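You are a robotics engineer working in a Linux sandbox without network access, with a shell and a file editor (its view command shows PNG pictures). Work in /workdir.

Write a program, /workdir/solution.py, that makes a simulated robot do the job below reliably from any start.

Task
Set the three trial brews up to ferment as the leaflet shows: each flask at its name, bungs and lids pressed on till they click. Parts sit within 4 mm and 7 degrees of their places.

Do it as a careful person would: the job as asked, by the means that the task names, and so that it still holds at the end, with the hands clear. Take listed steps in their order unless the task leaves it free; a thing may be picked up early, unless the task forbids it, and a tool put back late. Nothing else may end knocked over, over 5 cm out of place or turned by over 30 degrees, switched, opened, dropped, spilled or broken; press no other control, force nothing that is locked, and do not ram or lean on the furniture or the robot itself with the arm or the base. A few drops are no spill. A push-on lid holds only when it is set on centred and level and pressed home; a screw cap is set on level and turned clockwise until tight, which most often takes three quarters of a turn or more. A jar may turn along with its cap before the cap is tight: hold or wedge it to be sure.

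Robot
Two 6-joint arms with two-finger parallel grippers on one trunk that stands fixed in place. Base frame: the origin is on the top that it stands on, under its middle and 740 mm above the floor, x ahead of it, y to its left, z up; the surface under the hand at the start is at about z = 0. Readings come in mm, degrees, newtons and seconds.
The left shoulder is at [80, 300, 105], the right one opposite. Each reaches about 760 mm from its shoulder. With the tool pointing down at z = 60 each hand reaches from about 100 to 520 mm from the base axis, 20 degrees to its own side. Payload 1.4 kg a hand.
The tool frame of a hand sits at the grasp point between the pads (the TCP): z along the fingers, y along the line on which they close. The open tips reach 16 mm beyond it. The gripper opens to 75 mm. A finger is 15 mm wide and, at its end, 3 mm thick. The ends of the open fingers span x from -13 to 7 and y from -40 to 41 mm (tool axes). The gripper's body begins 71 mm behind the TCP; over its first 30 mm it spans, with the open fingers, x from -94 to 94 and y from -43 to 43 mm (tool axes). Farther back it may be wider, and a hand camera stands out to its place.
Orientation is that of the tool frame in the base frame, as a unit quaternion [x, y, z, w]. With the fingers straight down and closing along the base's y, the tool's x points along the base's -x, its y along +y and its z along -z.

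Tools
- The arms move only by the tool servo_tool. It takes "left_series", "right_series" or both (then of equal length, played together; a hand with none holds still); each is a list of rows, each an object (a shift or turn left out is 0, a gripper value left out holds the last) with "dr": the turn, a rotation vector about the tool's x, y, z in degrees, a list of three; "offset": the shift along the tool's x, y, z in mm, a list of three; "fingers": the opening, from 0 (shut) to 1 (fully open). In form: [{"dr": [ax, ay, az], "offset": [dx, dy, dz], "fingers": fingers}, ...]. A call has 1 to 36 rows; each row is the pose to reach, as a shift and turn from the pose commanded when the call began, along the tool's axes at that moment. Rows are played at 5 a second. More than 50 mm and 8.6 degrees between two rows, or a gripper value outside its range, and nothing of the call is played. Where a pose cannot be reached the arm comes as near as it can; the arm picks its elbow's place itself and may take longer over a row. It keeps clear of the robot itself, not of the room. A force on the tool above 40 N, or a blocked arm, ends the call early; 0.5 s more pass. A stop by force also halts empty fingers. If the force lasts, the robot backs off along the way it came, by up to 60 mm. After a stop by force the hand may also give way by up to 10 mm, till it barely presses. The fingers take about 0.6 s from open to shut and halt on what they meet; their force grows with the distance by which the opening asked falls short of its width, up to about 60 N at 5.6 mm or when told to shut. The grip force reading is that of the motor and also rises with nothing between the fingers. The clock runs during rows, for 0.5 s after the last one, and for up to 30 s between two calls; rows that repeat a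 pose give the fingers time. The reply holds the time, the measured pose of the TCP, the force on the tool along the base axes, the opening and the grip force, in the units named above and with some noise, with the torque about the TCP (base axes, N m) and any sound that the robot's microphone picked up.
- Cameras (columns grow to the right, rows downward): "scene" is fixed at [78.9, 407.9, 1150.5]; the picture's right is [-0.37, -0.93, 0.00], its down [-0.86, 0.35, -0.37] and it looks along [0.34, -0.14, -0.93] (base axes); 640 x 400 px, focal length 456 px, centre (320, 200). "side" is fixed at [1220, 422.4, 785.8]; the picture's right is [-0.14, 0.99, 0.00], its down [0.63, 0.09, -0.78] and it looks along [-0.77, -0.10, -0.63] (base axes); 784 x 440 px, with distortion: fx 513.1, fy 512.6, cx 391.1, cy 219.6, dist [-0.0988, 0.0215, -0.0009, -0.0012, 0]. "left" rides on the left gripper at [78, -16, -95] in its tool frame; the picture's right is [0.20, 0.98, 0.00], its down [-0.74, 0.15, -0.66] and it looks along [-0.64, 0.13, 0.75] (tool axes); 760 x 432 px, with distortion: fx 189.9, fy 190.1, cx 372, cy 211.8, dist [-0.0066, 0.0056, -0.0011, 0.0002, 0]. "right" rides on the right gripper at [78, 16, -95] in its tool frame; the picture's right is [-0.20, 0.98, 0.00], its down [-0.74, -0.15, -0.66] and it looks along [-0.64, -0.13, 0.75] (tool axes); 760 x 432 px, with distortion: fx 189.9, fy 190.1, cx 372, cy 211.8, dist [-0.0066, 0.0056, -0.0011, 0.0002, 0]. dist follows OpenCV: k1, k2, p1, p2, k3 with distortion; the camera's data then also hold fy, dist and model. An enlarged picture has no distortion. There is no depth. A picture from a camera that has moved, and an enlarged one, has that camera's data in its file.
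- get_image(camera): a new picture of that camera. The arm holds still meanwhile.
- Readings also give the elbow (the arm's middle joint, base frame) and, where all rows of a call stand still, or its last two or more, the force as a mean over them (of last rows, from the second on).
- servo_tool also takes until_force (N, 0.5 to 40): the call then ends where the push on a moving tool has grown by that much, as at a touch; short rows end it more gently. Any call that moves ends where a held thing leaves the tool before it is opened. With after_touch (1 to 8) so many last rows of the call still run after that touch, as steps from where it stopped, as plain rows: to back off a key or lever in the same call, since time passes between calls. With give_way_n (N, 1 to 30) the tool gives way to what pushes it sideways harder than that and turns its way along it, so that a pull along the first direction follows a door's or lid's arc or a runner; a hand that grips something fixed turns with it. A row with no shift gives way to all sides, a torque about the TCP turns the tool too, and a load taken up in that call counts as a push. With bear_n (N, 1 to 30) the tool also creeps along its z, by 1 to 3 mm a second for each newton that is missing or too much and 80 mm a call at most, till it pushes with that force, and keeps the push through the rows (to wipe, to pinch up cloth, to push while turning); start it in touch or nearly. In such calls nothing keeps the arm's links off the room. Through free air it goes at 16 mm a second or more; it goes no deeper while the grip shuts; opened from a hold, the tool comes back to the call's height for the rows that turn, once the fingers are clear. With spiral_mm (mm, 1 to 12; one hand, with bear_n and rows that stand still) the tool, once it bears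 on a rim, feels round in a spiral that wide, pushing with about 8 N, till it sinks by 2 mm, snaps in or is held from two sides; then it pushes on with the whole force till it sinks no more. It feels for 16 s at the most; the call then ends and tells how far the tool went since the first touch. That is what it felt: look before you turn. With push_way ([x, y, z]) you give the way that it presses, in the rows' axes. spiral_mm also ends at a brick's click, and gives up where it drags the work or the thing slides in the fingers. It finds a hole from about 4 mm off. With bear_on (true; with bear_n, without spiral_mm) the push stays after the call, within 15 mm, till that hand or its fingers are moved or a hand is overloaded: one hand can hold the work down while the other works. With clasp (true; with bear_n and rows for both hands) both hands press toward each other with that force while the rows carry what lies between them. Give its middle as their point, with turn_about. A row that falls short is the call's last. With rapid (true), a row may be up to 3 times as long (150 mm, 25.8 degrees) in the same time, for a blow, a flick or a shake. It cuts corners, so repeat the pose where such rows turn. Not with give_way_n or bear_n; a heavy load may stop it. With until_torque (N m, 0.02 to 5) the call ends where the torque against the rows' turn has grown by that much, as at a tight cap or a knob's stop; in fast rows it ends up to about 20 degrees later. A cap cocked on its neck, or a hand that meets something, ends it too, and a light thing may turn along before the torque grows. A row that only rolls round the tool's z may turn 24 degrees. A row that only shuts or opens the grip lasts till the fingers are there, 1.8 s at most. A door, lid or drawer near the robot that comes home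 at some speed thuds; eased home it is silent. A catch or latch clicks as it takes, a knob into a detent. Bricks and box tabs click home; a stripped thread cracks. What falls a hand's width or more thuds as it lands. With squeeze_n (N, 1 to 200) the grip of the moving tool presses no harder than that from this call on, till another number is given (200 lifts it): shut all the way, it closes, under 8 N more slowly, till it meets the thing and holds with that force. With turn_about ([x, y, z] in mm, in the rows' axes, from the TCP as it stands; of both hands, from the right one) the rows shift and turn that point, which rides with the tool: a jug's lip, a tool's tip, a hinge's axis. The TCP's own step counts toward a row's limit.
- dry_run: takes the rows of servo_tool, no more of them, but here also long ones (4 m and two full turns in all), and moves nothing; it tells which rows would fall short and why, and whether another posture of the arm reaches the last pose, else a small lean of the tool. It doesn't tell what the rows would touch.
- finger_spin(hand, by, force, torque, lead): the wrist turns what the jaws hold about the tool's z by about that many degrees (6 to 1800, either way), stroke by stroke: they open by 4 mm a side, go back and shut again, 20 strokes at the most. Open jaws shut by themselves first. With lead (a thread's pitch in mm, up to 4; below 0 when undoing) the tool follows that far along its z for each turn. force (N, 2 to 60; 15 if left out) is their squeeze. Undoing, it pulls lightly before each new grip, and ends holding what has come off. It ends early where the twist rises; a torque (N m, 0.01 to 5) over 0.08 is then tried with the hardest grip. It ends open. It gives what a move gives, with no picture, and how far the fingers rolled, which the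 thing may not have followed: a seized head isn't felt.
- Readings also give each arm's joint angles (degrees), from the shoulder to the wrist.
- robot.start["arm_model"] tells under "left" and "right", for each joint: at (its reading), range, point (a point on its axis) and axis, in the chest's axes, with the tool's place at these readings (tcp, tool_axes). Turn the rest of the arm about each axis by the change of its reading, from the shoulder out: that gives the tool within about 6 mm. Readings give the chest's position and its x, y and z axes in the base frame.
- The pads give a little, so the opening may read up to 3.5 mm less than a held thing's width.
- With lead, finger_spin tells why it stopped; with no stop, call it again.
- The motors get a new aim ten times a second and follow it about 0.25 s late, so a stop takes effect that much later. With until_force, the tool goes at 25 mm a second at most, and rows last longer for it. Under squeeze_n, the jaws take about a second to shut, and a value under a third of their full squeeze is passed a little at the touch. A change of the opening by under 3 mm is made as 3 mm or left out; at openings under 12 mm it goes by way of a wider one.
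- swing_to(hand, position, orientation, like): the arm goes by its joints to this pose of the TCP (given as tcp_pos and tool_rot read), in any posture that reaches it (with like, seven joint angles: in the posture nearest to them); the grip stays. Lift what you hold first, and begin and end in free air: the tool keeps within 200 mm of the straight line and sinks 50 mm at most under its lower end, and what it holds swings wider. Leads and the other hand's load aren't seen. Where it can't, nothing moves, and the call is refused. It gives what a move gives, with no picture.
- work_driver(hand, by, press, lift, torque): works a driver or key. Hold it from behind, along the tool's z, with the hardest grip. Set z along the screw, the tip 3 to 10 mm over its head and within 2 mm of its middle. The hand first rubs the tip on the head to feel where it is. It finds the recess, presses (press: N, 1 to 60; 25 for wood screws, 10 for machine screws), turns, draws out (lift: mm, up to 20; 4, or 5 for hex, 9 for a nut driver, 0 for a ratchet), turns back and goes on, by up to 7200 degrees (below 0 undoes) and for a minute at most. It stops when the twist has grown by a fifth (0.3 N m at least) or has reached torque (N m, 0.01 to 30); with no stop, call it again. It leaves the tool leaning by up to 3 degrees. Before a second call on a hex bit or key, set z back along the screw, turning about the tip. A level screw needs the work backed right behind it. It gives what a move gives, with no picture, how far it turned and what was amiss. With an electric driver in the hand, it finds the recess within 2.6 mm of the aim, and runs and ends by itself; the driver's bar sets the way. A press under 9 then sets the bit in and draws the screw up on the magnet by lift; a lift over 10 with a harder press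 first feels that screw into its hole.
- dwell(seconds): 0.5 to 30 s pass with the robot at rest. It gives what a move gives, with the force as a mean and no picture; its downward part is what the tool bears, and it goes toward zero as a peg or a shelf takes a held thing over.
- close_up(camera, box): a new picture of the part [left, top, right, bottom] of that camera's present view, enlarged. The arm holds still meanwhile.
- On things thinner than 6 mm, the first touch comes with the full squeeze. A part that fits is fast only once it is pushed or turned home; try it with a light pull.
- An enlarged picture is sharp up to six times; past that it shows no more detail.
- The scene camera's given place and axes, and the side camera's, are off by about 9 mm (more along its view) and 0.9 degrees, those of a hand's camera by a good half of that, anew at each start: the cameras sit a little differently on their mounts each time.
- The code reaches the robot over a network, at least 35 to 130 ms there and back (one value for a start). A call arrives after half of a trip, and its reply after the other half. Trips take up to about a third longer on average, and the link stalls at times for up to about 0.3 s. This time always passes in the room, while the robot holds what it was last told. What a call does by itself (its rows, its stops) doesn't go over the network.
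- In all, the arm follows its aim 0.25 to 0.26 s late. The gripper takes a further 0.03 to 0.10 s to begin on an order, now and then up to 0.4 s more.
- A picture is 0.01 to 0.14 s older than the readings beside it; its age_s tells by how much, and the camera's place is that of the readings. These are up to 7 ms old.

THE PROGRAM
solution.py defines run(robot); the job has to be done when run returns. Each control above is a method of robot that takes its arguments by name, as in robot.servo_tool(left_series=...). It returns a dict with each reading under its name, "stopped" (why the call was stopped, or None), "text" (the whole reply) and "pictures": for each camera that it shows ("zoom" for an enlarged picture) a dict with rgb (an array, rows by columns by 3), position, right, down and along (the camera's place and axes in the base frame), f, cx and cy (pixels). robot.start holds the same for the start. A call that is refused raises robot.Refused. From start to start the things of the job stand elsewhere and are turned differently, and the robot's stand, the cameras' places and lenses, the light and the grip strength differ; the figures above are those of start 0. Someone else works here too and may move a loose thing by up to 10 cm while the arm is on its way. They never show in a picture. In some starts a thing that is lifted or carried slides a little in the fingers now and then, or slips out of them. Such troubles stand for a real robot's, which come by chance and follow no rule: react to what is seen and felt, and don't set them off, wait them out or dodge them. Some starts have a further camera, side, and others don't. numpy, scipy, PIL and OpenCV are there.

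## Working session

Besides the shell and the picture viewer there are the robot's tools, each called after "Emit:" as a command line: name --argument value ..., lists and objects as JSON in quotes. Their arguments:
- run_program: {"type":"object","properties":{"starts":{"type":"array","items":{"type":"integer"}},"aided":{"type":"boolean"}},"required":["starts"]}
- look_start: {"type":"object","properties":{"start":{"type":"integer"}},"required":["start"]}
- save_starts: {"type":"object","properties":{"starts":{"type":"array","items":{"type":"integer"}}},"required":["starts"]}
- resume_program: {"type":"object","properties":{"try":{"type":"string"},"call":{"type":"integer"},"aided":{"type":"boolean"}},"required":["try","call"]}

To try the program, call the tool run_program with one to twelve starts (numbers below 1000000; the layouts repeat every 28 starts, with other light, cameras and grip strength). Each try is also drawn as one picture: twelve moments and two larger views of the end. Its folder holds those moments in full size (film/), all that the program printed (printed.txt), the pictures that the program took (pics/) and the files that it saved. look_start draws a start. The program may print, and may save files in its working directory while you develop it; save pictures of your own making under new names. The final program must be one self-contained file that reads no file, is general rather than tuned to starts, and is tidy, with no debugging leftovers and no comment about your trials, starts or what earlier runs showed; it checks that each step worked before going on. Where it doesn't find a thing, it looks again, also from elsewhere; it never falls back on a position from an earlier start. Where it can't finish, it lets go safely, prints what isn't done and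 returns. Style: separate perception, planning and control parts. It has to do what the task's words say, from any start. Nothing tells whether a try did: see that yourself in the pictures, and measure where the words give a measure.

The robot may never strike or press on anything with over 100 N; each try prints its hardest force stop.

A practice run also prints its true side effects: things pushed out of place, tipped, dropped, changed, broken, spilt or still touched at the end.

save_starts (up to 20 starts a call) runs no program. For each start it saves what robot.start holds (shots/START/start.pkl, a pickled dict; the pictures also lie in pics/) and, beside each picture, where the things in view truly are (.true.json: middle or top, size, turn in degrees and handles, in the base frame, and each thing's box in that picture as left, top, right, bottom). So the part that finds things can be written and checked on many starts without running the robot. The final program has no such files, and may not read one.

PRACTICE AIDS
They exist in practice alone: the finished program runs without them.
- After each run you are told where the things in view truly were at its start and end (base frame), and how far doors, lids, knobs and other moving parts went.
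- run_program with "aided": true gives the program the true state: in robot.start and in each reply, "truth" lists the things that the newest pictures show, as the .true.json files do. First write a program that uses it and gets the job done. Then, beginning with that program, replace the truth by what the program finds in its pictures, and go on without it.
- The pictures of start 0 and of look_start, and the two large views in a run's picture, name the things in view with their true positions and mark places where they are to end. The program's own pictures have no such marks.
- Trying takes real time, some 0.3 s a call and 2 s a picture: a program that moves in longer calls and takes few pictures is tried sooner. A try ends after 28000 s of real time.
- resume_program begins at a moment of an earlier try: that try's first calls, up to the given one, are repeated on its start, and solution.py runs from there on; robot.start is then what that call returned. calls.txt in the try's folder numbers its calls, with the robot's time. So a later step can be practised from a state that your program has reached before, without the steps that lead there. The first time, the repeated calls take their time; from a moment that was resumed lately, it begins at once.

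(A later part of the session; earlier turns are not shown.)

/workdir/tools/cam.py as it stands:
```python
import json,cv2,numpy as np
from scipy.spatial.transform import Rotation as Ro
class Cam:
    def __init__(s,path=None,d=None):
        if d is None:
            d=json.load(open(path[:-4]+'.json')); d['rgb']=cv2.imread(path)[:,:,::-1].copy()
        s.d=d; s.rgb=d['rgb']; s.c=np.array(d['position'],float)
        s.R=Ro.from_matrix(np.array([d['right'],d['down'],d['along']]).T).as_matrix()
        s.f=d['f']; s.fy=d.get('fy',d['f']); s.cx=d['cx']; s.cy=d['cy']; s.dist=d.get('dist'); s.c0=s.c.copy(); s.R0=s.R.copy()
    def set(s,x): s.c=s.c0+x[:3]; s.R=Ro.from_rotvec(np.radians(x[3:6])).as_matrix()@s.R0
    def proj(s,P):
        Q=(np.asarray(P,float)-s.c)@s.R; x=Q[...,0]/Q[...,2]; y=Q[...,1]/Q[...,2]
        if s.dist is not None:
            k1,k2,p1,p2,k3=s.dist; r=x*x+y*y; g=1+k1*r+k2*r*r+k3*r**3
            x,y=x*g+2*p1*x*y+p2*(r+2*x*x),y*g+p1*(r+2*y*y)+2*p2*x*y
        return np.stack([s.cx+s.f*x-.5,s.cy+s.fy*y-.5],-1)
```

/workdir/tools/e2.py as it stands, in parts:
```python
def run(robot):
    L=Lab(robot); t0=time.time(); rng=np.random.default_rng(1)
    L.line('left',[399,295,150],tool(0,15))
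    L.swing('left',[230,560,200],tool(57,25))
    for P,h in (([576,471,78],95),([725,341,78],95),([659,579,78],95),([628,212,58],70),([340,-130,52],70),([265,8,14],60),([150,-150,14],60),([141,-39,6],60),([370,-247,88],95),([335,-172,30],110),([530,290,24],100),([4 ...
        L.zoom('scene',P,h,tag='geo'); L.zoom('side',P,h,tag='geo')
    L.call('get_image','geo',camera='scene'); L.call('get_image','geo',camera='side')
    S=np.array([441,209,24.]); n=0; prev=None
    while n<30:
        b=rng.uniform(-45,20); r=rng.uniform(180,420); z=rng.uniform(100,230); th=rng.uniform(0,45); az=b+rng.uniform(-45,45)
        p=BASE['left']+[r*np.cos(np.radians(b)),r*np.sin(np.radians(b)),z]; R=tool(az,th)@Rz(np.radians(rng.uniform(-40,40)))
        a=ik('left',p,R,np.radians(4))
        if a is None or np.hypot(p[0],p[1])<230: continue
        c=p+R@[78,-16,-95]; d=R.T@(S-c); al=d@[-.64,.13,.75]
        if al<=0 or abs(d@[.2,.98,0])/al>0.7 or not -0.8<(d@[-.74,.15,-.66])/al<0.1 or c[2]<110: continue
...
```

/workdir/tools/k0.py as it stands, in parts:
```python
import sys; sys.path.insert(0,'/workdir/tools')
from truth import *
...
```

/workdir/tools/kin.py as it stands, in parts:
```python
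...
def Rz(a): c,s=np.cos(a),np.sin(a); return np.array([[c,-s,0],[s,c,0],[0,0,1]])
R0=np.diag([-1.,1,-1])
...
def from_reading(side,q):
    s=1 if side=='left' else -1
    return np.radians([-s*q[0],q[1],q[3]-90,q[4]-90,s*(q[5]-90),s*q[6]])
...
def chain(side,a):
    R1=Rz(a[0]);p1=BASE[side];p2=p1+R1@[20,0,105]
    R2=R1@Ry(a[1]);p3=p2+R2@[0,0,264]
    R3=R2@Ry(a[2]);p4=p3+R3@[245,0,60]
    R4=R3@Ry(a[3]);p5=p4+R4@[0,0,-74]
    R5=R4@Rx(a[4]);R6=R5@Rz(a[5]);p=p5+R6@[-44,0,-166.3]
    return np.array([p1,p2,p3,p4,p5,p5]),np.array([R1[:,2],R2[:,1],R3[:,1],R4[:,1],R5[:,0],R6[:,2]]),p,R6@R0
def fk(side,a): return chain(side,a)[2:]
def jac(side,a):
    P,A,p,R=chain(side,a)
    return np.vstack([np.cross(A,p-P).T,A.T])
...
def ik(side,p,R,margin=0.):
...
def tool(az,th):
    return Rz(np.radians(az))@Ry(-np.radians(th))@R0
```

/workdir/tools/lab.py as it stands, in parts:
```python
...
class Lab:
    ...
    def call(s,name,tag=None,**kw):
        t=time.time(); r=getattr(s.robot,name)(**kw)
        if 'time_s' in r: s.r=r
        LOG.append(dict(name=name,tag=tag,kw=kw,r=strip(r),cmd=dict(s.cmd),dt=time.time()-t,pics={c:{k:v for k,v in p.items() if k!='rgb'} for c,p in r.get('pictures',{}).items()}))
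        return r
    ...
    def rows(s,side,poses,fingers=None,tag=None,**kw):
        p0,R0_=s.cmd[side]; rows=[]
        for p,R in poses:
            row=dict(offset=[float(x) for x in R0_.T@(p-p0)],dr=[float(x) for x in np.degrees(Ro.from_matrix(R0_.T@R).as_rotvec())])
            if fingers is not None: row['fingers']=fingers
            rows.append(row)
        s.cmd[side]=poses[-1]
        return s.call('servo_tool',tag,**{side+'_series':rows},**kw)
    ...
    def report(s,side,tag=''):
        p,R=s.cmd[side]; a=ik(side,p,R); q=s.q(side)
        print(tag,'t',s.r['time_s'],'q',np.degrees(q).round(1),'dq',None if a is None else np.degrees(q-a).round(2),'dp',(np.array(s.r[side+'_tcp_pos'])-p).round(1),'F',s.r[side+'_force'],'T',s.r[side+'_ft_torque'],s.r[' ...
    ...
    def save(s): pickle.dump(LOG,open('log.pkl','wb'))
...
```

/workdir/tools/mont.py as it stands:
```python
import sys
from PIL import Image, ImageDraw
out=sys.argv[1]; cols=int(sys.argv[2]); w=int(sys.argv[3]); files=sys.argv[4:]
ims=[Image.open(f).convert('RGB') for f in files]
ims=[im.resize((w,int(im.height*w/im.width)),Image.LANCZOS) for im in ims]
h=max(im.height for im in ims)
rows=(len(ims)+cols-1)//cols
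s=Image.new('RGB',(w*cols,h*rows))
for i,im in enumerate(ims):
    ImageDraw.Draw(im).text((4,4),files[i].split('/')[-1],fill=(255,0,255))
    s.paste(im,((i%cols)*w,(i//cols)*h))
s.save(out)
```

View /workdir/out/a.png

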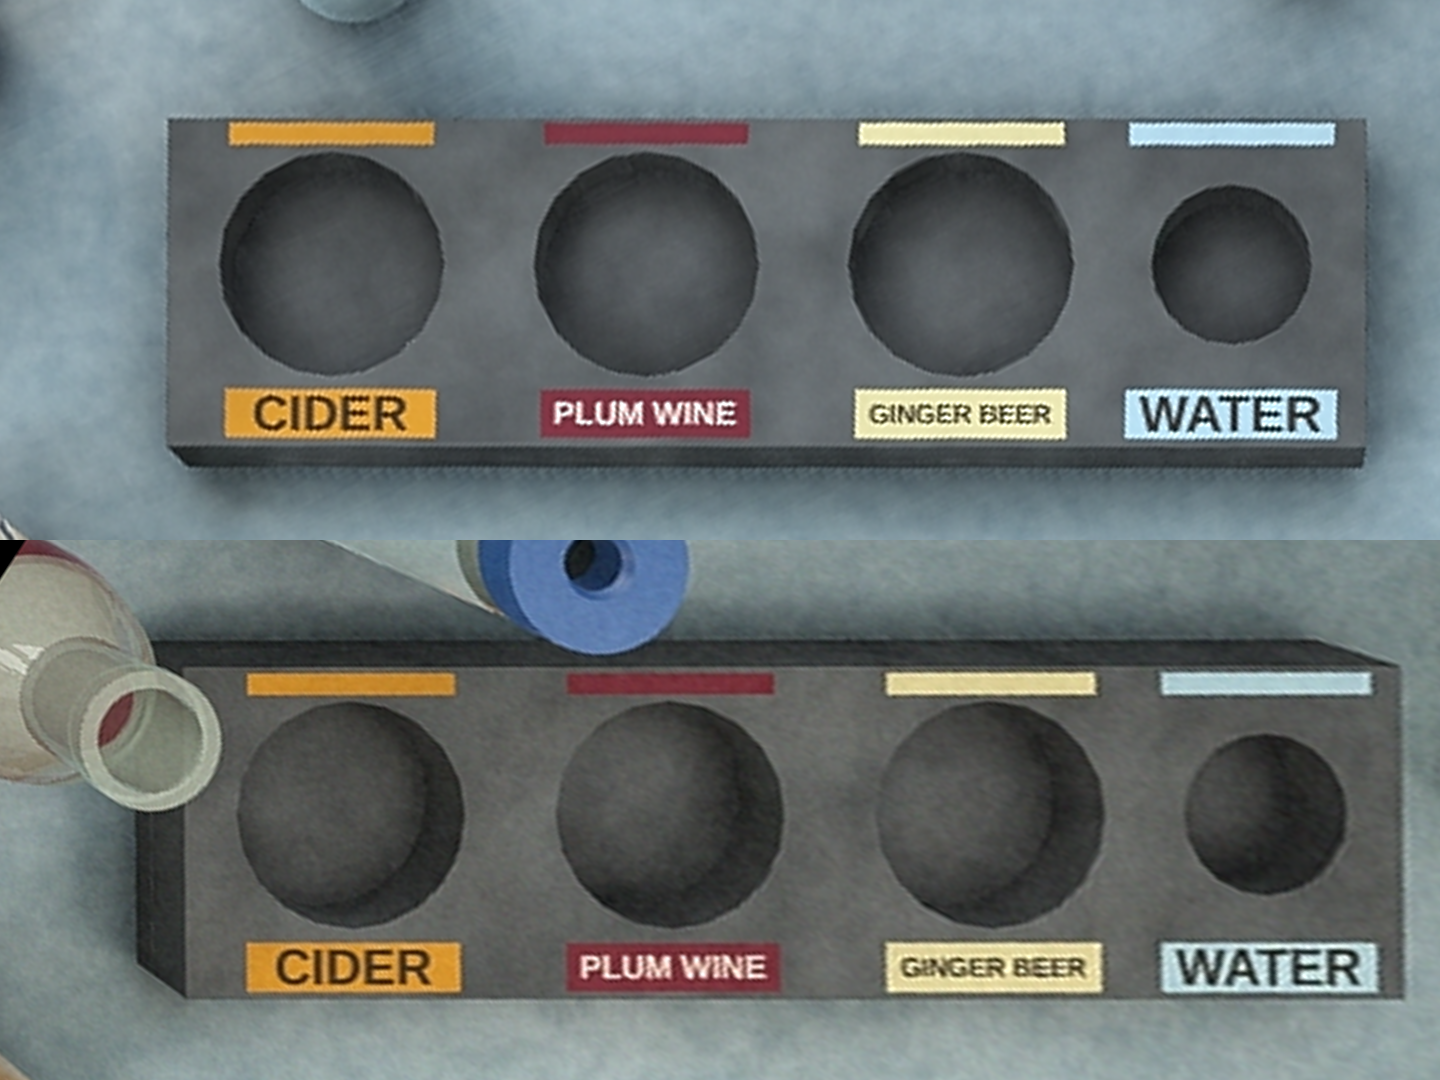

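```bash
cd /workdir; cat > tools/fitstand.py <<'EOF'
import sys,pickle,glob; sys.path.insert(0,'/workdir/tools')
from cam import *; from kin import *
from scipy.optimize import least_squares
from scipy.ndimage import map_coordinates, gaussian_filter
np.set_printoptions(precision=2,suppress=True,linewidth=180)
WX=[-145,-40,65,155]
COL=np.array([[225,155,45],[135,45,62],[232,222,165],[180,215,238]],float)
def rects(g):
    out=[]
    for i,x in enumerate(WX):
        out.append((x,g[0],g[1],g[2],i)); out.append((x,g[3],g[4],g[5],i))
    return out
G0=np.array([-43.3,35.2,8,49.8,34,3.6])
def template():
    P=[];C=[]
    for x in np.arange(-214,215,6.):
        for y in np.arange(-69,70,3.):
            c=[135,160,178] if abs(x)>200 or abs(y)>55 else [80,82,88]
            for (cx,cy,hx,hy,i) in rects(G0):
                if abs(x-cx)<hx and abs(y-cy)<hy: c=COL[i]
            P.append([x,y,24]);C.append(c)
    return np.array(P),np.array(C,float)
def edges(g):
    P=[];N=[];K=[]
    for (cx,cy,hx,hy,i) in rects(g):
        for s in(-1,1):
            for u in np.linspace(-.9,.9,12): P.append([cx+u*hx,cy+s*hy,24]);N.append([0,-s,0]);K.append(i)
            for u in np.linspace(-.5,.5,3): P.append([cx+s*hx,cy+u*hy,24]);N.append([-s,0,0]);K.append(i)
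    return np.array(P),np.array(N,float),np.array(K)
def samp(img,uv): 
    return cv2.remap(img,uv[...,0].astype(np.float32),uv[...,1].astype(np.float32),cv2.INTER_LINEAR,borderValue=(np.nan,)*3)
def fit(c,Rs,ts,coarse=True):
    img=c.rgb.astype(np.float32); x=np.zeros(6)
    if coarse:
        P,C=template(); P=P@Rs.T+ts; bl=cv2.GaussianBlur(img,(0,0),1.5)
        ok=((P-c.c)@c.R)[:,2]>40; P=P[ok];C=C[ok]
        def score(x):
            c.set(x); v=samp(bl,c.proj(P)[None])[0]; m=np.isfinite(v[:,0])
            a=v[m]-v[m].mean(0);b=C[m]-C[m].mean(0); return (a*b).sum()/np.sqrt((a*a).sum()*(b*b).sum())
        rng=np.random.default_rng(0); mu=np.zeros(6); sd=np.array([8,8,8,3,3,3.]); S=np.diag(sd**2)
        for it in range(14):
            X=rng.multivariate_normal(mu,S,200); sc=np.array([score(x) for x in X]); E=X[np.argsort(-sc)[:20]]
            S=0.7*((E-mu).T@(E-mu)/20)+0.3*S*0.5; mu=E.mean(0)
        x=mu; sc=score(x)
    P,N,K=edges(G0); P=P@Rs.T+ts; N=N@Rs.T; T=np.cross(N,[0,0,1.])
    for rad in (3,2,1.5,1.5):
        c.set(x); uv=c.proj(P); t=c.proj(P+T)-uv; n=np.stack([-t[:,1],t[:,0]],1); n/=np.linalg.norm(n,axis=1)[:,None]
        d=((c.proj(P+N)-uv)*n).sum(1); n*=np.sign(d)[:,None]; ppm=np.abs(d)
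        s=np.arange(-rad-.5,rad+.51,.25); pr=samp(img,uv[:,None]+s[None,:,None]*n[:,None])
        w=COL[K]-[70,72,78]; w/=np.linalg.norm(w,axis=1)[:,None]
        pr=(pr*w[:,None]).sum(2); g=pr[:,4:]-pr[:,:-4]; ss=s[2:-2]
        ok=np.isfinite(g).all(1)&(((P-c.c)@c.R)[:,2]>40)&(ppm>0.45); g=np.nan_to_num(g); k=g.argmax(1); ok&=(k>0)&(k<len(ss)-1)&(g.max(1)>8)
        k=np.clip(k,1,len(ss)-2); i=np.arange(len(k)); a,b,e=g[i,k-1],g[i,k],g[i,k+1]
        off=ss[k]+.25*.5*(a-e)/np.minimum(a-2*b+e,-1e-6); m=uv+off[:,None]*n
        def res(x): c.set(x); return np.r_[((c.proj(P[ok])-m[ok])*n[ok]).sum(1)/.2,x/[15,15,15,5,5,5]]
        o=least_squares(res,x,loss='cauchy'); x=o.x
    r=res(x)[:-6]*.2
    return x,ok,m,n,r,o.jac.T@o.jac
if __name__=='__main__':
    run=sys.argv[1]; Rs=Rz(np.radians(float(sys.argv[4]))); ts=np.array([float(sys.argv[2]),float(sys.argv[3]),0])
    LOG=pickle.load(open(f'{run}/log.pkl','rb')); files=sorted(glob.glob(f'{run}/pics/*_left.png'))[1:]
    out=[];k=0
    for i,l in enumerate(LOG):
        if l['name']=='get_image' and l['kw']['camera']=='left':
            f=files[k];k+=1
            if l['tag']!='cal': continue
            c=Cam(f); x,ok,m,n,r,H=fit(c,Rs,ts); rd=LOG[i-1]['r']
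            q=from_reading('left',rd['left_joint angles']); a=ik('left',*l['cmd']['left'])
            print(f[-12:],ok.sum(),round(np.median(np.abs(r)),2),x,np.sqrt(np.diag(np.linalg.inv(H))))
            out.append(dict(f=f,x=x,ok=ok,m=m,n=n,q=q,cmd=a,H=H,rd=rd))
    pickle.dump(out,open(f'{run}/fits.pkl','wb'))
EOF
python3 tools/fitstand.py runs/007_start0 441 209 -139
```

```text
035_left.png 228 0.21 [3.61 8.9  1.78 1.51 3.34 0.94] [0.22 0.19 0.23 0.05 0.07 0.02]
038_left.png 135 0.38 [9.25 5.26 3.75 3.41 3.24 0.9 ] [0.66 1.09 0.72 0.21 0.16 0.07]
040_left.png 88 0.29 [ 6.43 -1.07  0.78 -0.99  3.45  0.48] [1.48 0.49 1.03 0.17 0.23 0.15]
043_left.png 71 0.17 [23.39 -8.12 24.03  6.35  8.22  0.15] [2.33 2.4  2.43 0.51 0.53 0.3 ]
045_left.png 38 0.27 [-8.52 29.41 -2.78 -1.36  2.17 -1.35] [1.76 1.59 2.21 0.38 0.41 0.15]
048_left.png 89 0.18 [ 4.73 10.75 -6.17  2.7   2.17  0.72] [0.51 0.74 0.95 0.12 0.17 0.1 ]
050_left.png 90 0.24 [ 1.86  7.65 -8.49  1.93  2.32  0.58] [0.48 0.72 1.15 0.13 0.2  0.11]
052_left.png 179 0.21 [ 3.51 13.05 -4.45  2.16  2.48  0.7 ] [0.26 0.37 0.42 0.1  0.11 0.05]
055_left.png 116 0.17 [ 3.23  3.94 -0.78 -0.55  3.44  0.25] [0.39 0.5  0.79 0.09 0.12 0.1 ]
057_left.png 152 0.2 [2.03 4.91 1.97 0.25 3.4  1.07] [0.59 0.71 0.52 0.15 0.14 0.06]
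060_left.png 48 0.19 [-16.4   14.74 -12.32  -3.43  -0.35   1.27] [0.54 0.36 0.72 0.08 0.21 0.07]
062_left.png 119 0.24 [ 1.64  7.08 -3.6  -0.14  3.75  0.55] [0.28 0.44 0.48 0.13 0.13 0.06]
065_left.png 5 0.0 [ 8.31 -0.72  3.43 -7.37 -2.23  4.06] [ 7.24 14.73 14.66  2.42  2.16  1.58]
067_left.png 182 0.27 [4.62 5.3  2.61 0.46 3.62 0.85] [0.47 0.3  0.29 0.07 0.09 0.05]
070_left.png 156 0.27 [ 2.27  8.66 -3.76  0.85  3.18  0.74] [0.2  0.38 0.34 0.12 0.11 0.04]
073_left.png 10 0.05 [ 16.52 -33.95  -3.26  -1.73  -6.28  -1.37] [3.   1.28 9.91 1.5  1.67 0.62]
075_left.png 199 0.19 [3.34 9.35 1.12 1.15 3.33 0.77] [0.18 0.17 0.26 0.06 0.07 0.03]
078_left.png 95 0.28 [ 3.39  7.48 -3.13  2.83  1.87  1.11] [0.95 1.15 1.29 0.22 0.26 0.15]
080_left.png 155 0.25 [ 3.64  9.87 -1.43  1.67  3.51  0.43] [0.26 0.29 0.39 0.06 0.11 0.06]
082_left.png 43 0.36 [-10.82  33.08  -7.78  -1.12   0.6   -0.66] [1.05 2.75 1.21 0.56 0.25 0.38]
085_left.png 93 0.26 [ 1.49  4.1  -6.02  1.37  2.95  0.67] [0.78 0.94 1.11 0.18 0.22 0.11]
087_left.png 196 0.22 [3.12 6.17 2.51 0.79 3.48 0.58] [0.3  0.23 0.34 0.06 0.1  0.04]
090_left.png 139 0.21 [ 3.24  8.14 -3.79  1.15  3.61  0.61] [0.61 0.57 0.94 0.08 0.24 0.13]
092_left.png 33 0.47 [ -8.65   6.67 -16.43  -2.24  -0.17   6.19] [0.58 0.86 0.87 0.21 0.21 0.14]
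094_left.png 41 0.23 [-11.28  23.64  -0.69  -1.72   2.34  -1.18] [0.27 0.53 0.72 0.07 0.16 0.12]
097_left.png 164 0.31 [6.96 2.33 2.   0.77 3.3  0.74] [0.35 0.43 0.35 0.11 0.07 0.06]
099_left.png 196 0.23 [4.09 9.34 0.22 1.83 3.16 0.9 ] [0.42 0.33 0.39 0.07 0.11 0.05]
102_left.png 86 0.26 [ 1.79  5.72 -6.47  0.08  3.16  0.3 ] [0.32 0.33 0.74 0.08 0.14 0.08]
104_left.png 116 0.21 [ 5.76 11.83 -4.72  1.4   2.77  0.37] [0.43 0.89 0.75 0.17 0.14 0.12]
107_left.png 238 0.23 [6.3  8.12 2.13 2.23 2.95 0.98] [0.43 0.4  0.39 0.08 0.1  0.04]
```

```bash
cd /workdir; P=runs/007_start0/pics; python3 tools/mont.py out/a.png 3 560 $P/035_left.png $P/043_left.png $P/045_left.png $P/065_left.png $P/075_left.png $P/092_left.png $P/110_zoom.png $P/113_zoom.png $P/115_zoom.png
```

```text
(no output)
```

View /workdir/out/a.png

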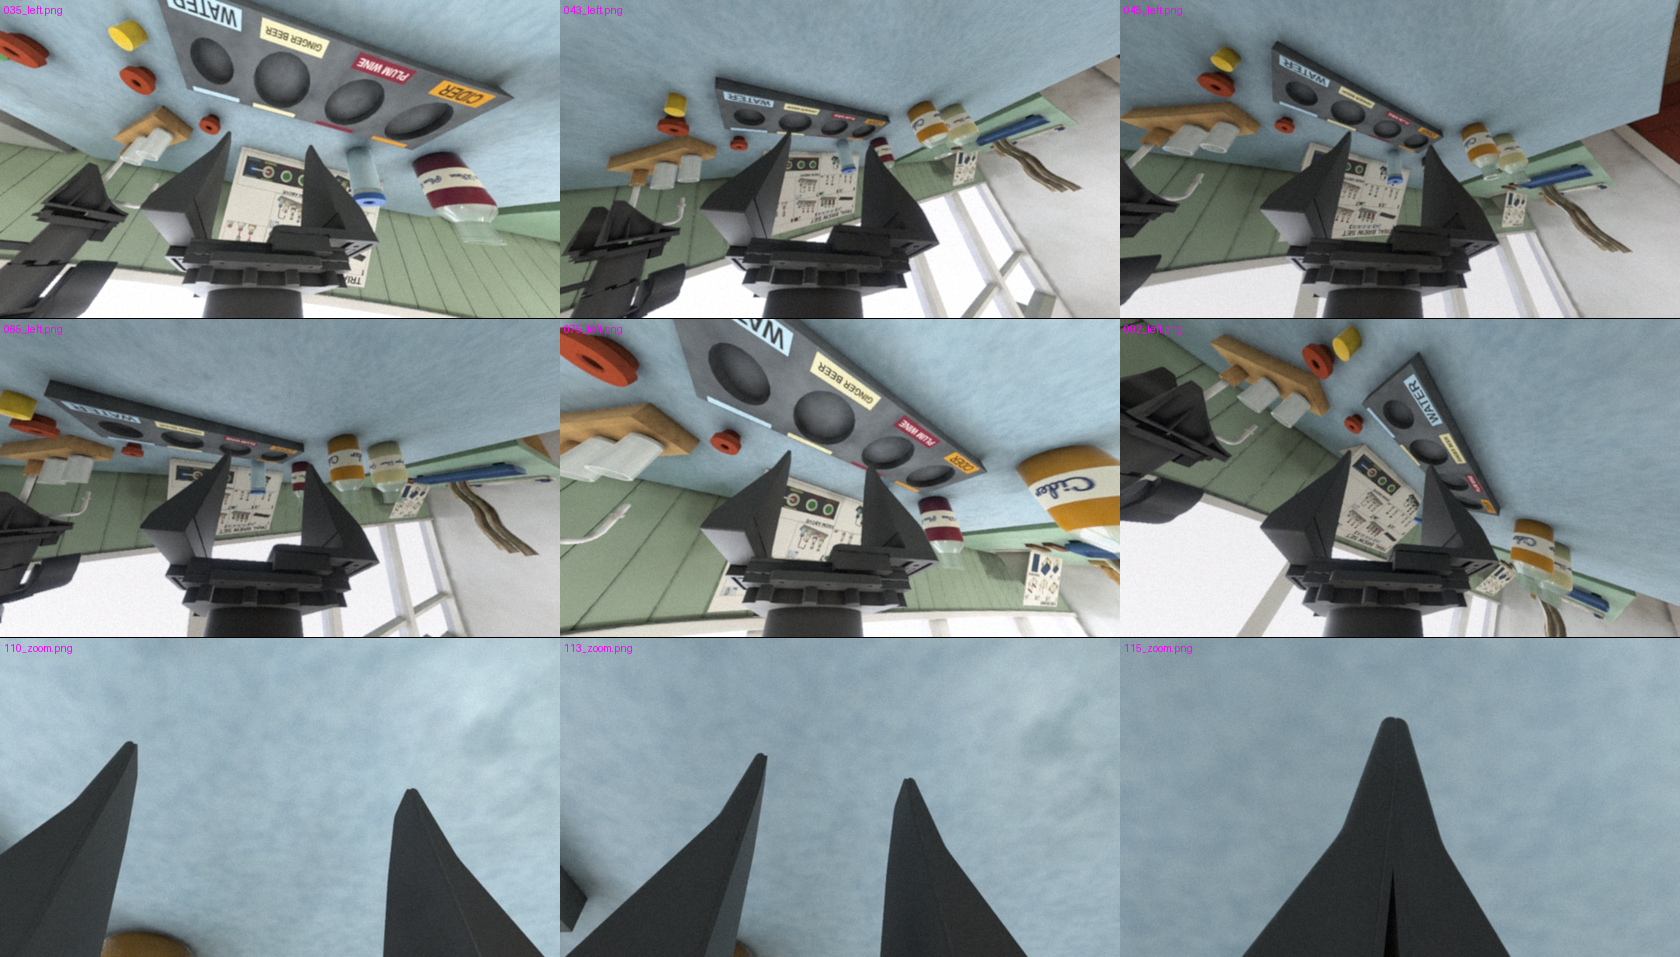

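```bash
cd /workdir; cat > tools/fitarm.py <<'EOF'
import sys; sys.path.insert(0,'/workdir/tools')
from fitstand import *
F=[f for f in pickle.load(open('runs/007_start0/fits.pkl','rb')) if f['ok'].sum()>=85]
cams=[Cam(f['f']) for f in F]
MASS=[(1,[0,0,132],1.47),(2,[122,0,54],.98),(3,[0,0,-50],.47),(4,[0,0,-10],.4),(5,[0,0,-70],.7)]
def grav(a):
    P,A,p,R=chain('left',a); Rs=[Rz(a[0])]
    for f,x in zip((Ry,Ry,Ry,Rx,Rz),a[1:]): Rs.append(Rs[-1]@f(x))
    t=np.zeros(6)
    for j,c,m in MASS:
        C=P[j]+Rs[j]@c
        for i in range(j+1): t[i]+=A[i]@np.cross((C-P[i])/1000,[0,0,-9.81*m])
    return t
# joint readings refined with camera pose
M=[]
for f,c in zip(F,cams):
    p,R=fk('left',f['q']); M.append(np.r_[R.T@(c.c0-p),Ro.from_matrix(R.T@c.R0).as_rotvec()])
M=np.array(M); print('mount',M.mean(0),M.std(0)[:3],np.degrees(M.std(0)[3:])); mt=M.mean(0)[:3]; mR=Ro.from_rotvec(M.mean(0)[3:]).as_matrix()
for f,c in zip(F,cams):
    def r(a): p,R=fk('left',a); return np.r_[(p+R@mt-c.c0)/.1,np.degrees(Ro.from_matrix(R@mR@c.R0.T).as_rotvec())/.03,np.degrees(a-f['q'])/.04]
    f['q2']=least_squares(r,f['q'],x_scale=.01).x; f['g']=grav(f['q'])
def run(use,verbose=False,geo=True):
    names=dict(off=(6,3),eye=(6,[5,5,5,1,1,1]),st=(3,[1,1,.5]),geo=(6,.5),comp=(6,[.3,.3,.3,1,1,1]),back=(6,.5),dirn=(6,.5),scale=(6,2),nuis=(6*len(F),use.get('nuis',1)))
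    idx={};sd=[]
    for k,(n,s) in names.items():
        if k in use: idx[k]=slice(len(sd),len(sd)+n); sd+=list(np.broadcast_to(s,n))
    sd=np.array(sd,float)
    def get(x,k): return x[idx[k]] if k in idx else np.zeros(names[k][0])
    def res(x,split=False):
        st=get(x,'st'); P,N,K=edges(G0+get(x,'geo')); P=P@Rz(np.radians(-139+st[2])).T+[441+st[0],209+st[1],0]; out=[]
        e=get(x,'eye'); nu=get(x,'nuis').reshape(-1,6)
        for i,(f,c) in enumerate(zip(F,cams)):
            d=get(x,'off')+get(x,'comp')*f['g']+get(x,'back')*np.tanh(f['g']/.05)+get(x,'dirn')*np.sign(f['q']-f['cmd'])+get(x,'scale')*f['q']+nu[i]
            p,R=fk('left',f['q2']+np.radians(d)); c.c=p+R@(mt+e[:3]); c.R=R@Ro.from_rotvec(np.radians(e[3:])).as_matrix()@mR
            ok=f['ok']; out.append(((c.proj(P[ok])-f['m'][ok])*f['n'][ok]).sum(1))
        return out if split else np.r_[np.concatenate(out)/.3,x/sd]
    o=least_squares(res,np.zeros(len(sd)),loss='soft_l1',max_nfev=25); rr=res(o.x,True); C=np.sqrt(np.diag(np.linalg.inv(o.jac.T@o.jac)))
    print(list(use),'cost',round(o.cost),'med',np.median(np.abs(np.concatenate(rr))).round(3))
    for k in idx:
        if k!='nuis': print('   ',k,o.x[idx[k]],'+-',C[idx[k]])
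        else: print('    nuis sd',o.x[idx[k]].reshape(-1,6).std(0))
    return o.x,idx
b=dict(off=1,eye=1,st=1,geo=1)
run(b); run(dict(b,comp=1)); run(dict(b,comp=1,back=1)); run(dict(b,comp=1,back=1,dirn=1));run(dict(b,comp=1,back=1,scale=1))
x,idx=run(dict(b,comp=1,nuis=.3))
for f,n in zip(F,x[idx['nuis']].reshape(-1,6)): print(n,f['g'],np.degrees(f['q']-f['cmd']).round(1))
EOF
python3 tools/fitarm.py
```

```text
mount [ 77.54 -17.08 -94.74  -0.6   -0.49   1.3 ] [0.58 0.3  0.18] [0.07 0.04 0.04]
['off', 'eye', 'st', 'geo'] cost 3538 med 0.39
    off [ 0.5  -0.23  0.95  3.09 -0.12  0.46] +- [0.17 0.03 0.03 0.02 0.01 0.94]
    eye [ 1.76  2.8  -3.32 -0.02  0.09 -0.28] +- [0.25 2.03 0.1  0.02 0.02 0.94]
    st [-15.38   0.01   0.54] +- [0.54 0.98 0.17]
    geo [-0.79  0.08  0.45  0.3   0.52  0.13] +- [0.56 0.04 0.01 0.56 0.05 0.02]
['off', 'eye', 'st', 'geo', 'comp'] cost 3138 med 0.355
    off [ 0.49 -1.94 -0.03  3.65 -0.28  0.41] +- [0.16 0.08 0.16 0.05 0.02 0.93]
    eye [ 1.3   2.48  2.89 -0.18 -0.03 -0.26] +- [0.25 2.   0.27 0.02 0.02 0.93]
    st [-17.8    0.05   0.38] +- [0.51 0.98 0.16]
    geo [-0.62  0.06  0.41  0.24  0.42  0.14] +- [0.5  0.04 0.01 0.5  0.05 0.02]
    comp [-0.    0.1   0.2   0.4   3.07  0.  ] +- [0.3  0.   0.02 0.03 0.12 1.  ]
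['off', 'eye', 'st', 'geo', 'comp', 'back'] cost 2848 med 0.337
    off [ 0.46 -1.82  0.37  2.74 -0.23  0.42] +- [0.16 0.5  0.52 0.07 0.02 0.92]
    eye [ 0.81  2.11  2.1  -0.19 -0.04 -0.23] +- [0.26 1.97 0.26 0.02 0.02 0.92]
    st [-18.     0.07   0.33] +- [0.47 0.97 0.16]
    geo [-0.46  0.03  0.39  0.17  0.37  0.12] +- [0.45 0.03 0.01 0.45 0.04 0.02]
    comp [-0.    0.09  0.17  0.38  1.3  -0.  ] +- [0.3  0.   0.02 0.03 0.15 1.  ]
    back [-0.   -0.04  0.01  0.77  0.22  0.  ] +- [0.5  0.5  0.49 0.04 0.02 0.5 ]
['off', 'eye', 'st', 'geo', 'comp', 'back', 'dirn'] cost 1918 med 0.247
    off [ 0.35 -0.73 -2.19  2.96 -0.15  0.61] +- [0.16 0.5  3.47 0.07 0.02 0.93]
    eye [ 1.71  2.53  0.66 -0.12 -0.16 -0.23] +- [0.25 1.99 0.24 0.02 0.02 0.93]
    st [-16.09   0.     0.58] +- [0.44 0.99 0.16]
    geo [-0.33  0.03  0.37  0.11  0.41  0.12] +- [0.41 0.03 0.01 0.41 0.04 0.02]
    comp [-0.    0.05  0.06  0.26  0.67  0.  ] +- [0.3  0.   0.02 0.02 0.14 1.  ]
    back [ 0.   -0.04  2.68  0.35  0.17 -0.  ] +- [0.5  0.5  3.47 0.04 0.01 0.5 ]
    dirn [ 0.18  0.03 -0.    0.02  0.04  0.03] +- [0.   0.   0.   0.   0.   0.01]
['off', 'eye', 'st', 'geo', 'comp', 'back', 'scale'] cost 2467 med 0.283
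    off [ 0.51 -1.64 -0.55  2.6  -0.35  0.42] +- [0.16 0.54 0.54 0.09 0.02 0.91]
    eye [ 0.72  1.71  1.75 -0.37  0.   -0.18] +- [0.27 1.93 0.44 0.02 0.03 0.91]
    st [-19.94   0.1    0.25] +- [0.49 0.97 0.16]
    geo [-0.34 -0.02  0.37  0.15  0.35  0.12] +- [0.42 0.03 0.01 0.42 0.04 0.02]
    comp [ -0.    -0.05   0.48   0.3  -11.77  -0.  ] +- [0.3  0.04 0.03 0.03 0.62 1.  ]
    back [ 0.   -0.04 -0.01  0.71  0.37  0.  ] +- [0.5  0.5  0.49 0.04 0.02 0.5 ]
    scale [ 0.24  1.32 -0.14  0.38 -5.35 -0.15] +- [0.03 0.31 0.03 0.08 0.27 0.01]
['off', 'eye', 'st', 'geo', 'comp', 'nuis'] cost 1831 med 0.212
    off [ 1.2   1.65 -0.08  1.69  0.12 -0.16] +- [0.21 0.38 1.33 0.34 0.19 1.17]
    eye [-0.68  0.55 -0.24  0.38  0.25 -0.81] +- [0.79 2.48 1.29 0.18 0.19 1.15]
    st [-1.23 -0.06  1.14] +- [1.15 0.99 0.24]
    geo [-0.83  0.02  0.37  0.06  0.47  0.16] +- [0.47 0.03 0.01 0.47 0.04 0.02]
    comp [-0.   -0.08 -0.05  0.55 -0.12  0.  ] +- [0.3  0.04 0.22 0.41 0.82 1.  ]
    nuis sd [0.28 0.21 0.2  0.15 0.39 0.25]
[ 0.36 -0.14 -0.23  0.22  0.16  0.01] [ 0.    7.6   5.56  0.45  0.1  -0.  ] [ 0.1 -0.5  0.4  0.1  0.3  0.4]
[ 0.43  0.29  0.05 -0.14  0.56 -0.22] [ 0.    4.06  5.22  0.35 -0.01 -0.  ] [ 0.5  0.1 -0.  -0.6 -0.4  0.3]
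[-0.6  -0.1  -0.14  0.18 -0.95  0.57] [0.   7.09 5.29 0.29 0.04 0.  ] [-0.6 -0.5  0.4  0.4  0.6  0.4]
[ 0.23  0.08  0.22  0.19  0.5  -0.27] [ 0.    0.85  5.28  0.69 -0.21 -0.  ] [ 0.7  0.3 -0.5  0.4 -0.8 -0.6]
[-0.06  0.09  0.23  0.08  0.12 -0.17] [ 0.    0.3   5.35  0.69 -0.15  0.  ] [-0.2  0.1 -0.6  0.5  0.2 -0.6]
[-0.07 -0.18  0.23  0.28 -0.01 -0.01] [ 0.    4.89  5.93  0.79 -0.07 -0.  ] [ 0.4 -0.2  0.4  0.7  0.3  0.3]
[-0.55  0.42  0.08 -0.15 -0.35  0.17] [ 0.    2.58  5.55  0.5  -0.04 -0.  ] [-0.4  0.5 -0.6 -0.3  0.3 -0.2]
[ 0.17 -0.29 -0.01  0.33 -0.33  0.26] [ 0.    8.28  5.21  0.46  0.01 -0.  ] [ 0.3 -0.9  1.  -0.8  0.4  0.3]
[-0.02  0.26  0.01  0.02 -0.27  0.34] [ 0.    5.8   6.    0.84  0.01 -0.  ] [ 0.6  0.5  0.3  0.8 -0.7 -0.7]
[ 0.06 -0.14 -0.21  0.13 -0.34  0.32] [0.   6.99 5.41 0.39 0.02 0.  ] [ 0.4 -0.8  0.9 -0.8 -0.5 -0.3]
[ 0.09  0.17 -0.05  0.18 -0.23  0.13] [ 0.    5.1   5.56  0.42 -0.13 -0.  ] [ 0.4  0.7 -0.7  0.7 -0.5 -0.8]
[ 0.29  0.01 -0.25  0.17 -0.   -0.08] [0.   7.23 5.68 0.53 0.04 0.  ] [ 0.3 -0.6  0.6 -0.3 -0.1 -0.4]
[ 0.23  0.03  0.14  0.13  0.73 -0.39] [ 0.    3.6   5.4   0.43 -0.07 -0.  ] [ 0.3  0.3 -0.7 -0.2 -0.6 -0.4]
[ 0.16  0.21  0.04 -0.07  0.24 -0.33] [ 0.    4.33  5.89  0.74  0.12 -0.  ] [-0.3 -0.3 -0.4  0.6  0.3  0.4]
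[-0.18  0.17  0.2  -0.01 -0.01 -0.15] [ 0.    0.98  5.47  0.75 -0.01 -0.  ] [-0.3  0.3  0.5 -0.4 -0.4 -0.3]
[-0.12 -0.12 -0.16  0.16 -0.07  0.15] [ 0.    7.45  5.47  0.32  0.11 -0.  ] [-0.3 -0.5  0.5 -0.1  0.5  0.5]
[ 0.18  0.36  0.16 -0.22  0.2  -0.17] [0.   2.87 6.   0.88 0.13 0.  ] [ 0.2  0.3 -0.2  0.3  0.5 -0.1]
[-0.21  0.12 -0.6   0.04 -0.72  0.37] [0.   7.81 5.18 0.04 0.   0.  ] [-0.3 -0.4  0.2 -0.3  0.3  0.5]
[ 0.4  -0.06  0.06  0.05  0.27 -0.25] [0.   5.46 5.61 0.57 0.02 0.  ] [ 0.4  0.8 -0.6  0.7  0.1 -0.7]
[-0.3   0.37  0.11 -0.25 -0.05 -0.04] [ 0.    1.16  6.04  0.99 -0.1   0.  ] [ 0.2  0.3 -0.5  0.5 -0.5 -0.5]
[ 0.13  0.21  0.12  0.08  0.34 -0.18] [ 0.    2.3   5.27  0.15 -0.03 -0.  ] [ 0.4 -0.2  0.7 -0.7  0.1 -0.7]
[ 0.43 -0.26 -0.1   0.14  0.28 -0.14] [0.   6.45 5.11 0.32 0.03 0.  ] [ 0.3 -0.3  0.4 -0.3  0.3  0.2]
```

```bash
cd /workdir; cat > tools/e3.py <<'EOF'
OFF=np.radians([0.5,-0.2,0.95,3.1,-0.1,0.3])
def run(robot):
    L=Lab(robot); t0=time.time()
    def cmdpose(p,R):
        a=ik('left',np.array(p,float),R); return fk('left',a-OFF)
    def go(p,R,**kw):
        p,R=cmdpose(p,R); a=ik('left',p,R); a0=ik('left',*L.cmd['left'])
        k=int(max(2,np.ceil(np.abs(a-a0).max()/np.radians(2.5))))
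        L.rows('left',[fk('left',a0+(a-a0)*i/min(k,34)) for i in list(range(1,min(k,34)+1))+[min(k,34)]],**kw)
        if L.r['stopped']: print('STOP',L.r['stopped']); raise SystemExit
    def line(p,R,**kw):
        L.line('left',*cmdpose(p,R),hold=1,**kw)
        if L.r['stopped']: print('STOP',L.r['stopped'])
    def hz(P,half,tag):
        p,R=fk('left',L.q('left')+OFF); d=R.T@(np.array(P)-p)-[78,-16,-95]; z=d@[-.643,.133,.755]
        u=372+190*(d@[.202,.979,0])/z; v=212+190*(d@[-.739,.153,-.656])/z; h=max(36,half*190/z)
        r=L.call('close_up',tag,camera='left',box=[int(max(0,u-h)),int(max(0,v-h)),int(min(760,u+h)),int(min(432,v+h))]); return r
    def bearing(x,y): return np.degrees(np.arctan2(y-300,x-60))
    def truth(name):
        r=L.call('get_image',camera='scene'); print([(t['name'],t['centre'],t['tilt'],t['yaw']) for t in r['truth'] if name in t['name']] if isinstance(r['truth'],list) else r['truth'])
    L.line('right',[230,-330,140],step=20)
    L.line('left',[380,295,150],tool(0,20))
    for (x,y,z,half,zz) in ((576,471,78,90,80),(576,471,135,35,150),(628,212,58,70,90),(628,212,105,35,140)):
        b=bearing(x,y); u=np.array([np.cos(np.radians(b)),np.sin(np.radians(b)),0])
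        go(np.array([x,y,zz])-u*(90 if half>50 else 65),tool(b,48)); hz([x,y,z],half,'look')
    go([380,295,200],tool(0,40))
    for name,x,y,z,th,half in (('bung',391,-5,24,40,30),('float',253,36,24,40,30),('lid',141,-39,17,40,32),('cup',347,-98,78,45,60)):
        b=bearing(x,y); R=tool(b,th); P=np.array([x,y,z],float)
        go(P+[0,0,140],R); line(P-R[:,2]*50+[0,0,10],R); hz(P-[0,0,8],half,'pre'); L.call('get_image','pre',camera='left')
        line(P,R); L.report('left',name)
        L.rows('left',[L.cmd['left']]*1,fingers=0.); print(name,L.r['left_width'],L.r['left_finger_force'])
        line(P+[0,0,60],R); hz(P+[0,0,52 if name!='cup' else 35],half,'held'); truth(name); print(fk('left',L.q('left')+OFF)[0],L.r['left_width'],L.r['left_finger_force'])
        go(P+[0,0,170],tool(b,90)); hz(P+[0,0,165 if name!='cup' else 150],half,'under'); truth(name)
        go(P+[0,0,60],R); line(P+[0,0,2],R,step=10); L.rows('left',[L.cmd['left']]*1,fingers=1.); line(P+[0,0,140],R)
    x,y=324.,-241.; b=bearing(x,y); P=np.array([370,-247,120.])
    go([330,-110,200],tool(-65,55)); hz(P,100,'tube'); hz([415,-253,125],35,'tube'); L.call('get_image','tube',camera='left')
    L.save(); print('real',time.time()-t0)
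EOF
cat tools/kin.py tools/lab.py tools/e3.py > solution.py
```

```text
(no output)
```

Emit:
run_program --starts '[0]' --aided true

```text
start 0: the program ran to its end; ended at 126 s after 79 calls; force stops 0; side effects: none; picture: runs/008_start0/film.png
truly, at the start (base frame, mm): flask stand middle [441.0, 209.0, 12.0], turned -139.0 degrees; cider flask middle [576.0, 471.0, 78.0], turned -145.0 degrees; plum wine flask middle [725.0, 341.0, 78.0], turned -140.0 degrees; ginger beer flask middle [659.0, 579.0, 78.0], turned -106.0 degrees; catch jar middle [628.0, 212.0, 58.0], turned -134.0 degrees; airlock cup middle [347.0, -98.0, 52.0], turned -99.0 degrees; airlock float middle [253.0, 36.0, 15.0], turned -136.0 degrees; airlock cup middle [335.0, -167.0, 52.0], turned -99.0 degrees; airlock float middle [94.0, 69.0, 15.0], turned -147.0 degrees; blow-off tube middle [370.0, -247.0, 88.0], turned 173.0 degrees; bored bung middle [391.0, -5.0, 14.0], turned -153.0 degrees; bored bung middle [277.0, -21.0, 14.0], turned -101.0 degrees; bored bung middle [168.0, -124.0, 14.0], turned -133.0 degrees; airlock lid middle [141.0, -39.0, 6.0], turned -133.0 degrees; airlock lid middle [128.0, -183.0, 6.0], turned -140.0 degrees; airlock holder middle [335.0, -172.0, 35.0], turned -99.0 degrees
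truly, at the end (base frame, mm): flask stand middle [441.0, 209.0, 12.0], turned -139.0 degrees; cider flask middle [576.0, 471.0, 78.0], turned -145.0 degrees; plum wine flask middle [725.0, 341.0, 78.0], turned -140.0 degrees; ginger beer flask middle [659.0, 579.0, 78.0], turned -106.0 degrees; catch jar middle [628.0, 212.0, 58.0], turned -134.0 degrees; airlock cup middle [319.0, -27.0, 42.0], turned 172.0 degrees; airlock float middle [261.0, 45.0, 15.0], turned -124.0 degrees; airlock cup middle [344.0, -170.0, 52.0], turned -102.0 degrees; airlock float middle [94.0, 69.0, 15.0], turned -147.0 degrees; blow-off tube middle [373.0, -254.0, 88.0], turned 167.0 degrees; bored bung middle [412.0, -60.0, 14.0], turned 178.0 degrees; bored bung middle [277.0, -21.0, 14.0], turned -101.0 degrees; bored bung middle [168.0, -124.0, 14.0], turned -133.0 degrees; airlock lid middle [154.0, -36.0, 6.0], turned -131.0 degrees; airlock lid middle [128.0, -183.0, 6.0], turned -140.0 degrees; airlock holder middle [343.0, -176.0, 35.0], turned -103.0 degrees
bung t 27.4 q [-43.1  18.7  22.8 -84.4   0.2   0.2] dq [ 0.06 -0.61  1.19  0.37  0.1   0.5 ] dp [-5.4  5.  -3.2] F [-2.0, 2.5, 0.3] T [0.01, 0.04, -0.01] 
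bung 0.0 46.7
[('bored bung', [412.0, -60.0, 14.0], 0, 178.0), ('bored bung', [277.0, -21.0, 14.0], 0, -101.0), ('bored bung', [168.0, -124.0, 14.0], 0, -133.0)]
[389.06  -3.85  75.77] 0.0 46.3
[('bored bung', [412.0, -60.0, 14.0], 0, 178.0), ('bored bung', [277.0, -21.0, 14.0], 0, -101.0), ('bored bung', [168.0, -124.0, 14.0], 0, -133.0)]
float t 53.6 q [-54.4  -6.9  50.  -87.5   0.4  -0.1] dq [-0.07 -0.73 -0.47  0.65  0.3   0.2 ] dp [ 0.5 -0.9  5.7] F [0.0, 0.2, 1.1] T [0.05, 0.07, 0.03] 
float 17.7 59.7
[('airlock float', [258.0, 48.0, 66.0], 2, -124.0), ('airlock float', [94.0, 69.0, 15.0], 0, -147.0)]
[251.59  38.09  78.79] 17.7 60.4
[('airlock float', [265.0, 34.0, 178.0], 48, -130.0), ('airlock float', [94.0, 69.0, 15.0], 0, -147.0)]
lid t 76.9 q [-77.1  -1.2  46.5 -89.7   0.2   0. ] dq [-0.04 -0.9  -0.42  0.77  0.1   0.3 ] dp [-0.4 -0.8  5.8] F [-1.1, 0.3, 1.8] T [0.04, 0.03, 0.0] 
lid 40.0 60.0
[('airlock lid', [153.0, -33.0, 56.0], 1, -131.0), ('airlock lid', [128.0, -183.0, 6.0], 0, -140.0)]
[140.61 -37.44  72.7 ] 40.0 59.4
[('airlock lid', [153.0, -47.0, 174.0], 49, -142.0), ('airlock lid', [128.0, -183.0, 6.0], 0, -140.0)]
cup t 103.2 q [-54.7  19.5  10.5 -78.    0.2  -0.3] dq [ 0.   -0.8   0.75  0.9   0.1   0.  ] dp [-3.5  5.2 -1.1] F [-1.7, 2.7, -0.7] T [0.05, 0.0, 0.0] 
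cup 31.6 60.4
[('airlock cup', [355.0, -97.0, 99.0], 2, -96.0), ('airlock cup', [340.0, -163.0, 52.0], 0, -100.0)]
[346.37 -98.42 126.9 ] 31.6 60.0
[('airlock cup', [364.0, -114.0, 220.0], 47, -107.0), ('airlock cup', [340.0, -163.0, 52.0], 0, -100.0)]
real 140.90323400497437
```

```bash
cd /workdir; P=runs/008_start0/pics; ls $P | grep png | tr '\n' ' '; Z=($(ls $P/*zoom.png)); python3 tools/mont.py out/a.png 3 600 ${Z[@]:0:6} ${Z[@]:7:11}
```

```text
000_left.png 000_right.png 000_scene.png 000_side.png 005_zoom.png 007_zoom.png 010_zoom.png 012_zoom.png 018_zoom.png 019_left.png 023_zoom.png 024_scene.png 027_zoom.png 028_scene.png 037_zoom.png 038_left.png 043_zoom.png 044_scene.png 046_zoom.png 047_scene.png 056_zoom.png 057_left.png 062_zoom.png 063_scene.png 066_zoom.png 067_scene.png 076_zoom.png 077_left.png 082_zoom.png 083_scene.png 086_zoom.png 087_scene.png 094_zoom.png 095_zoom.png 097_left.png 
```

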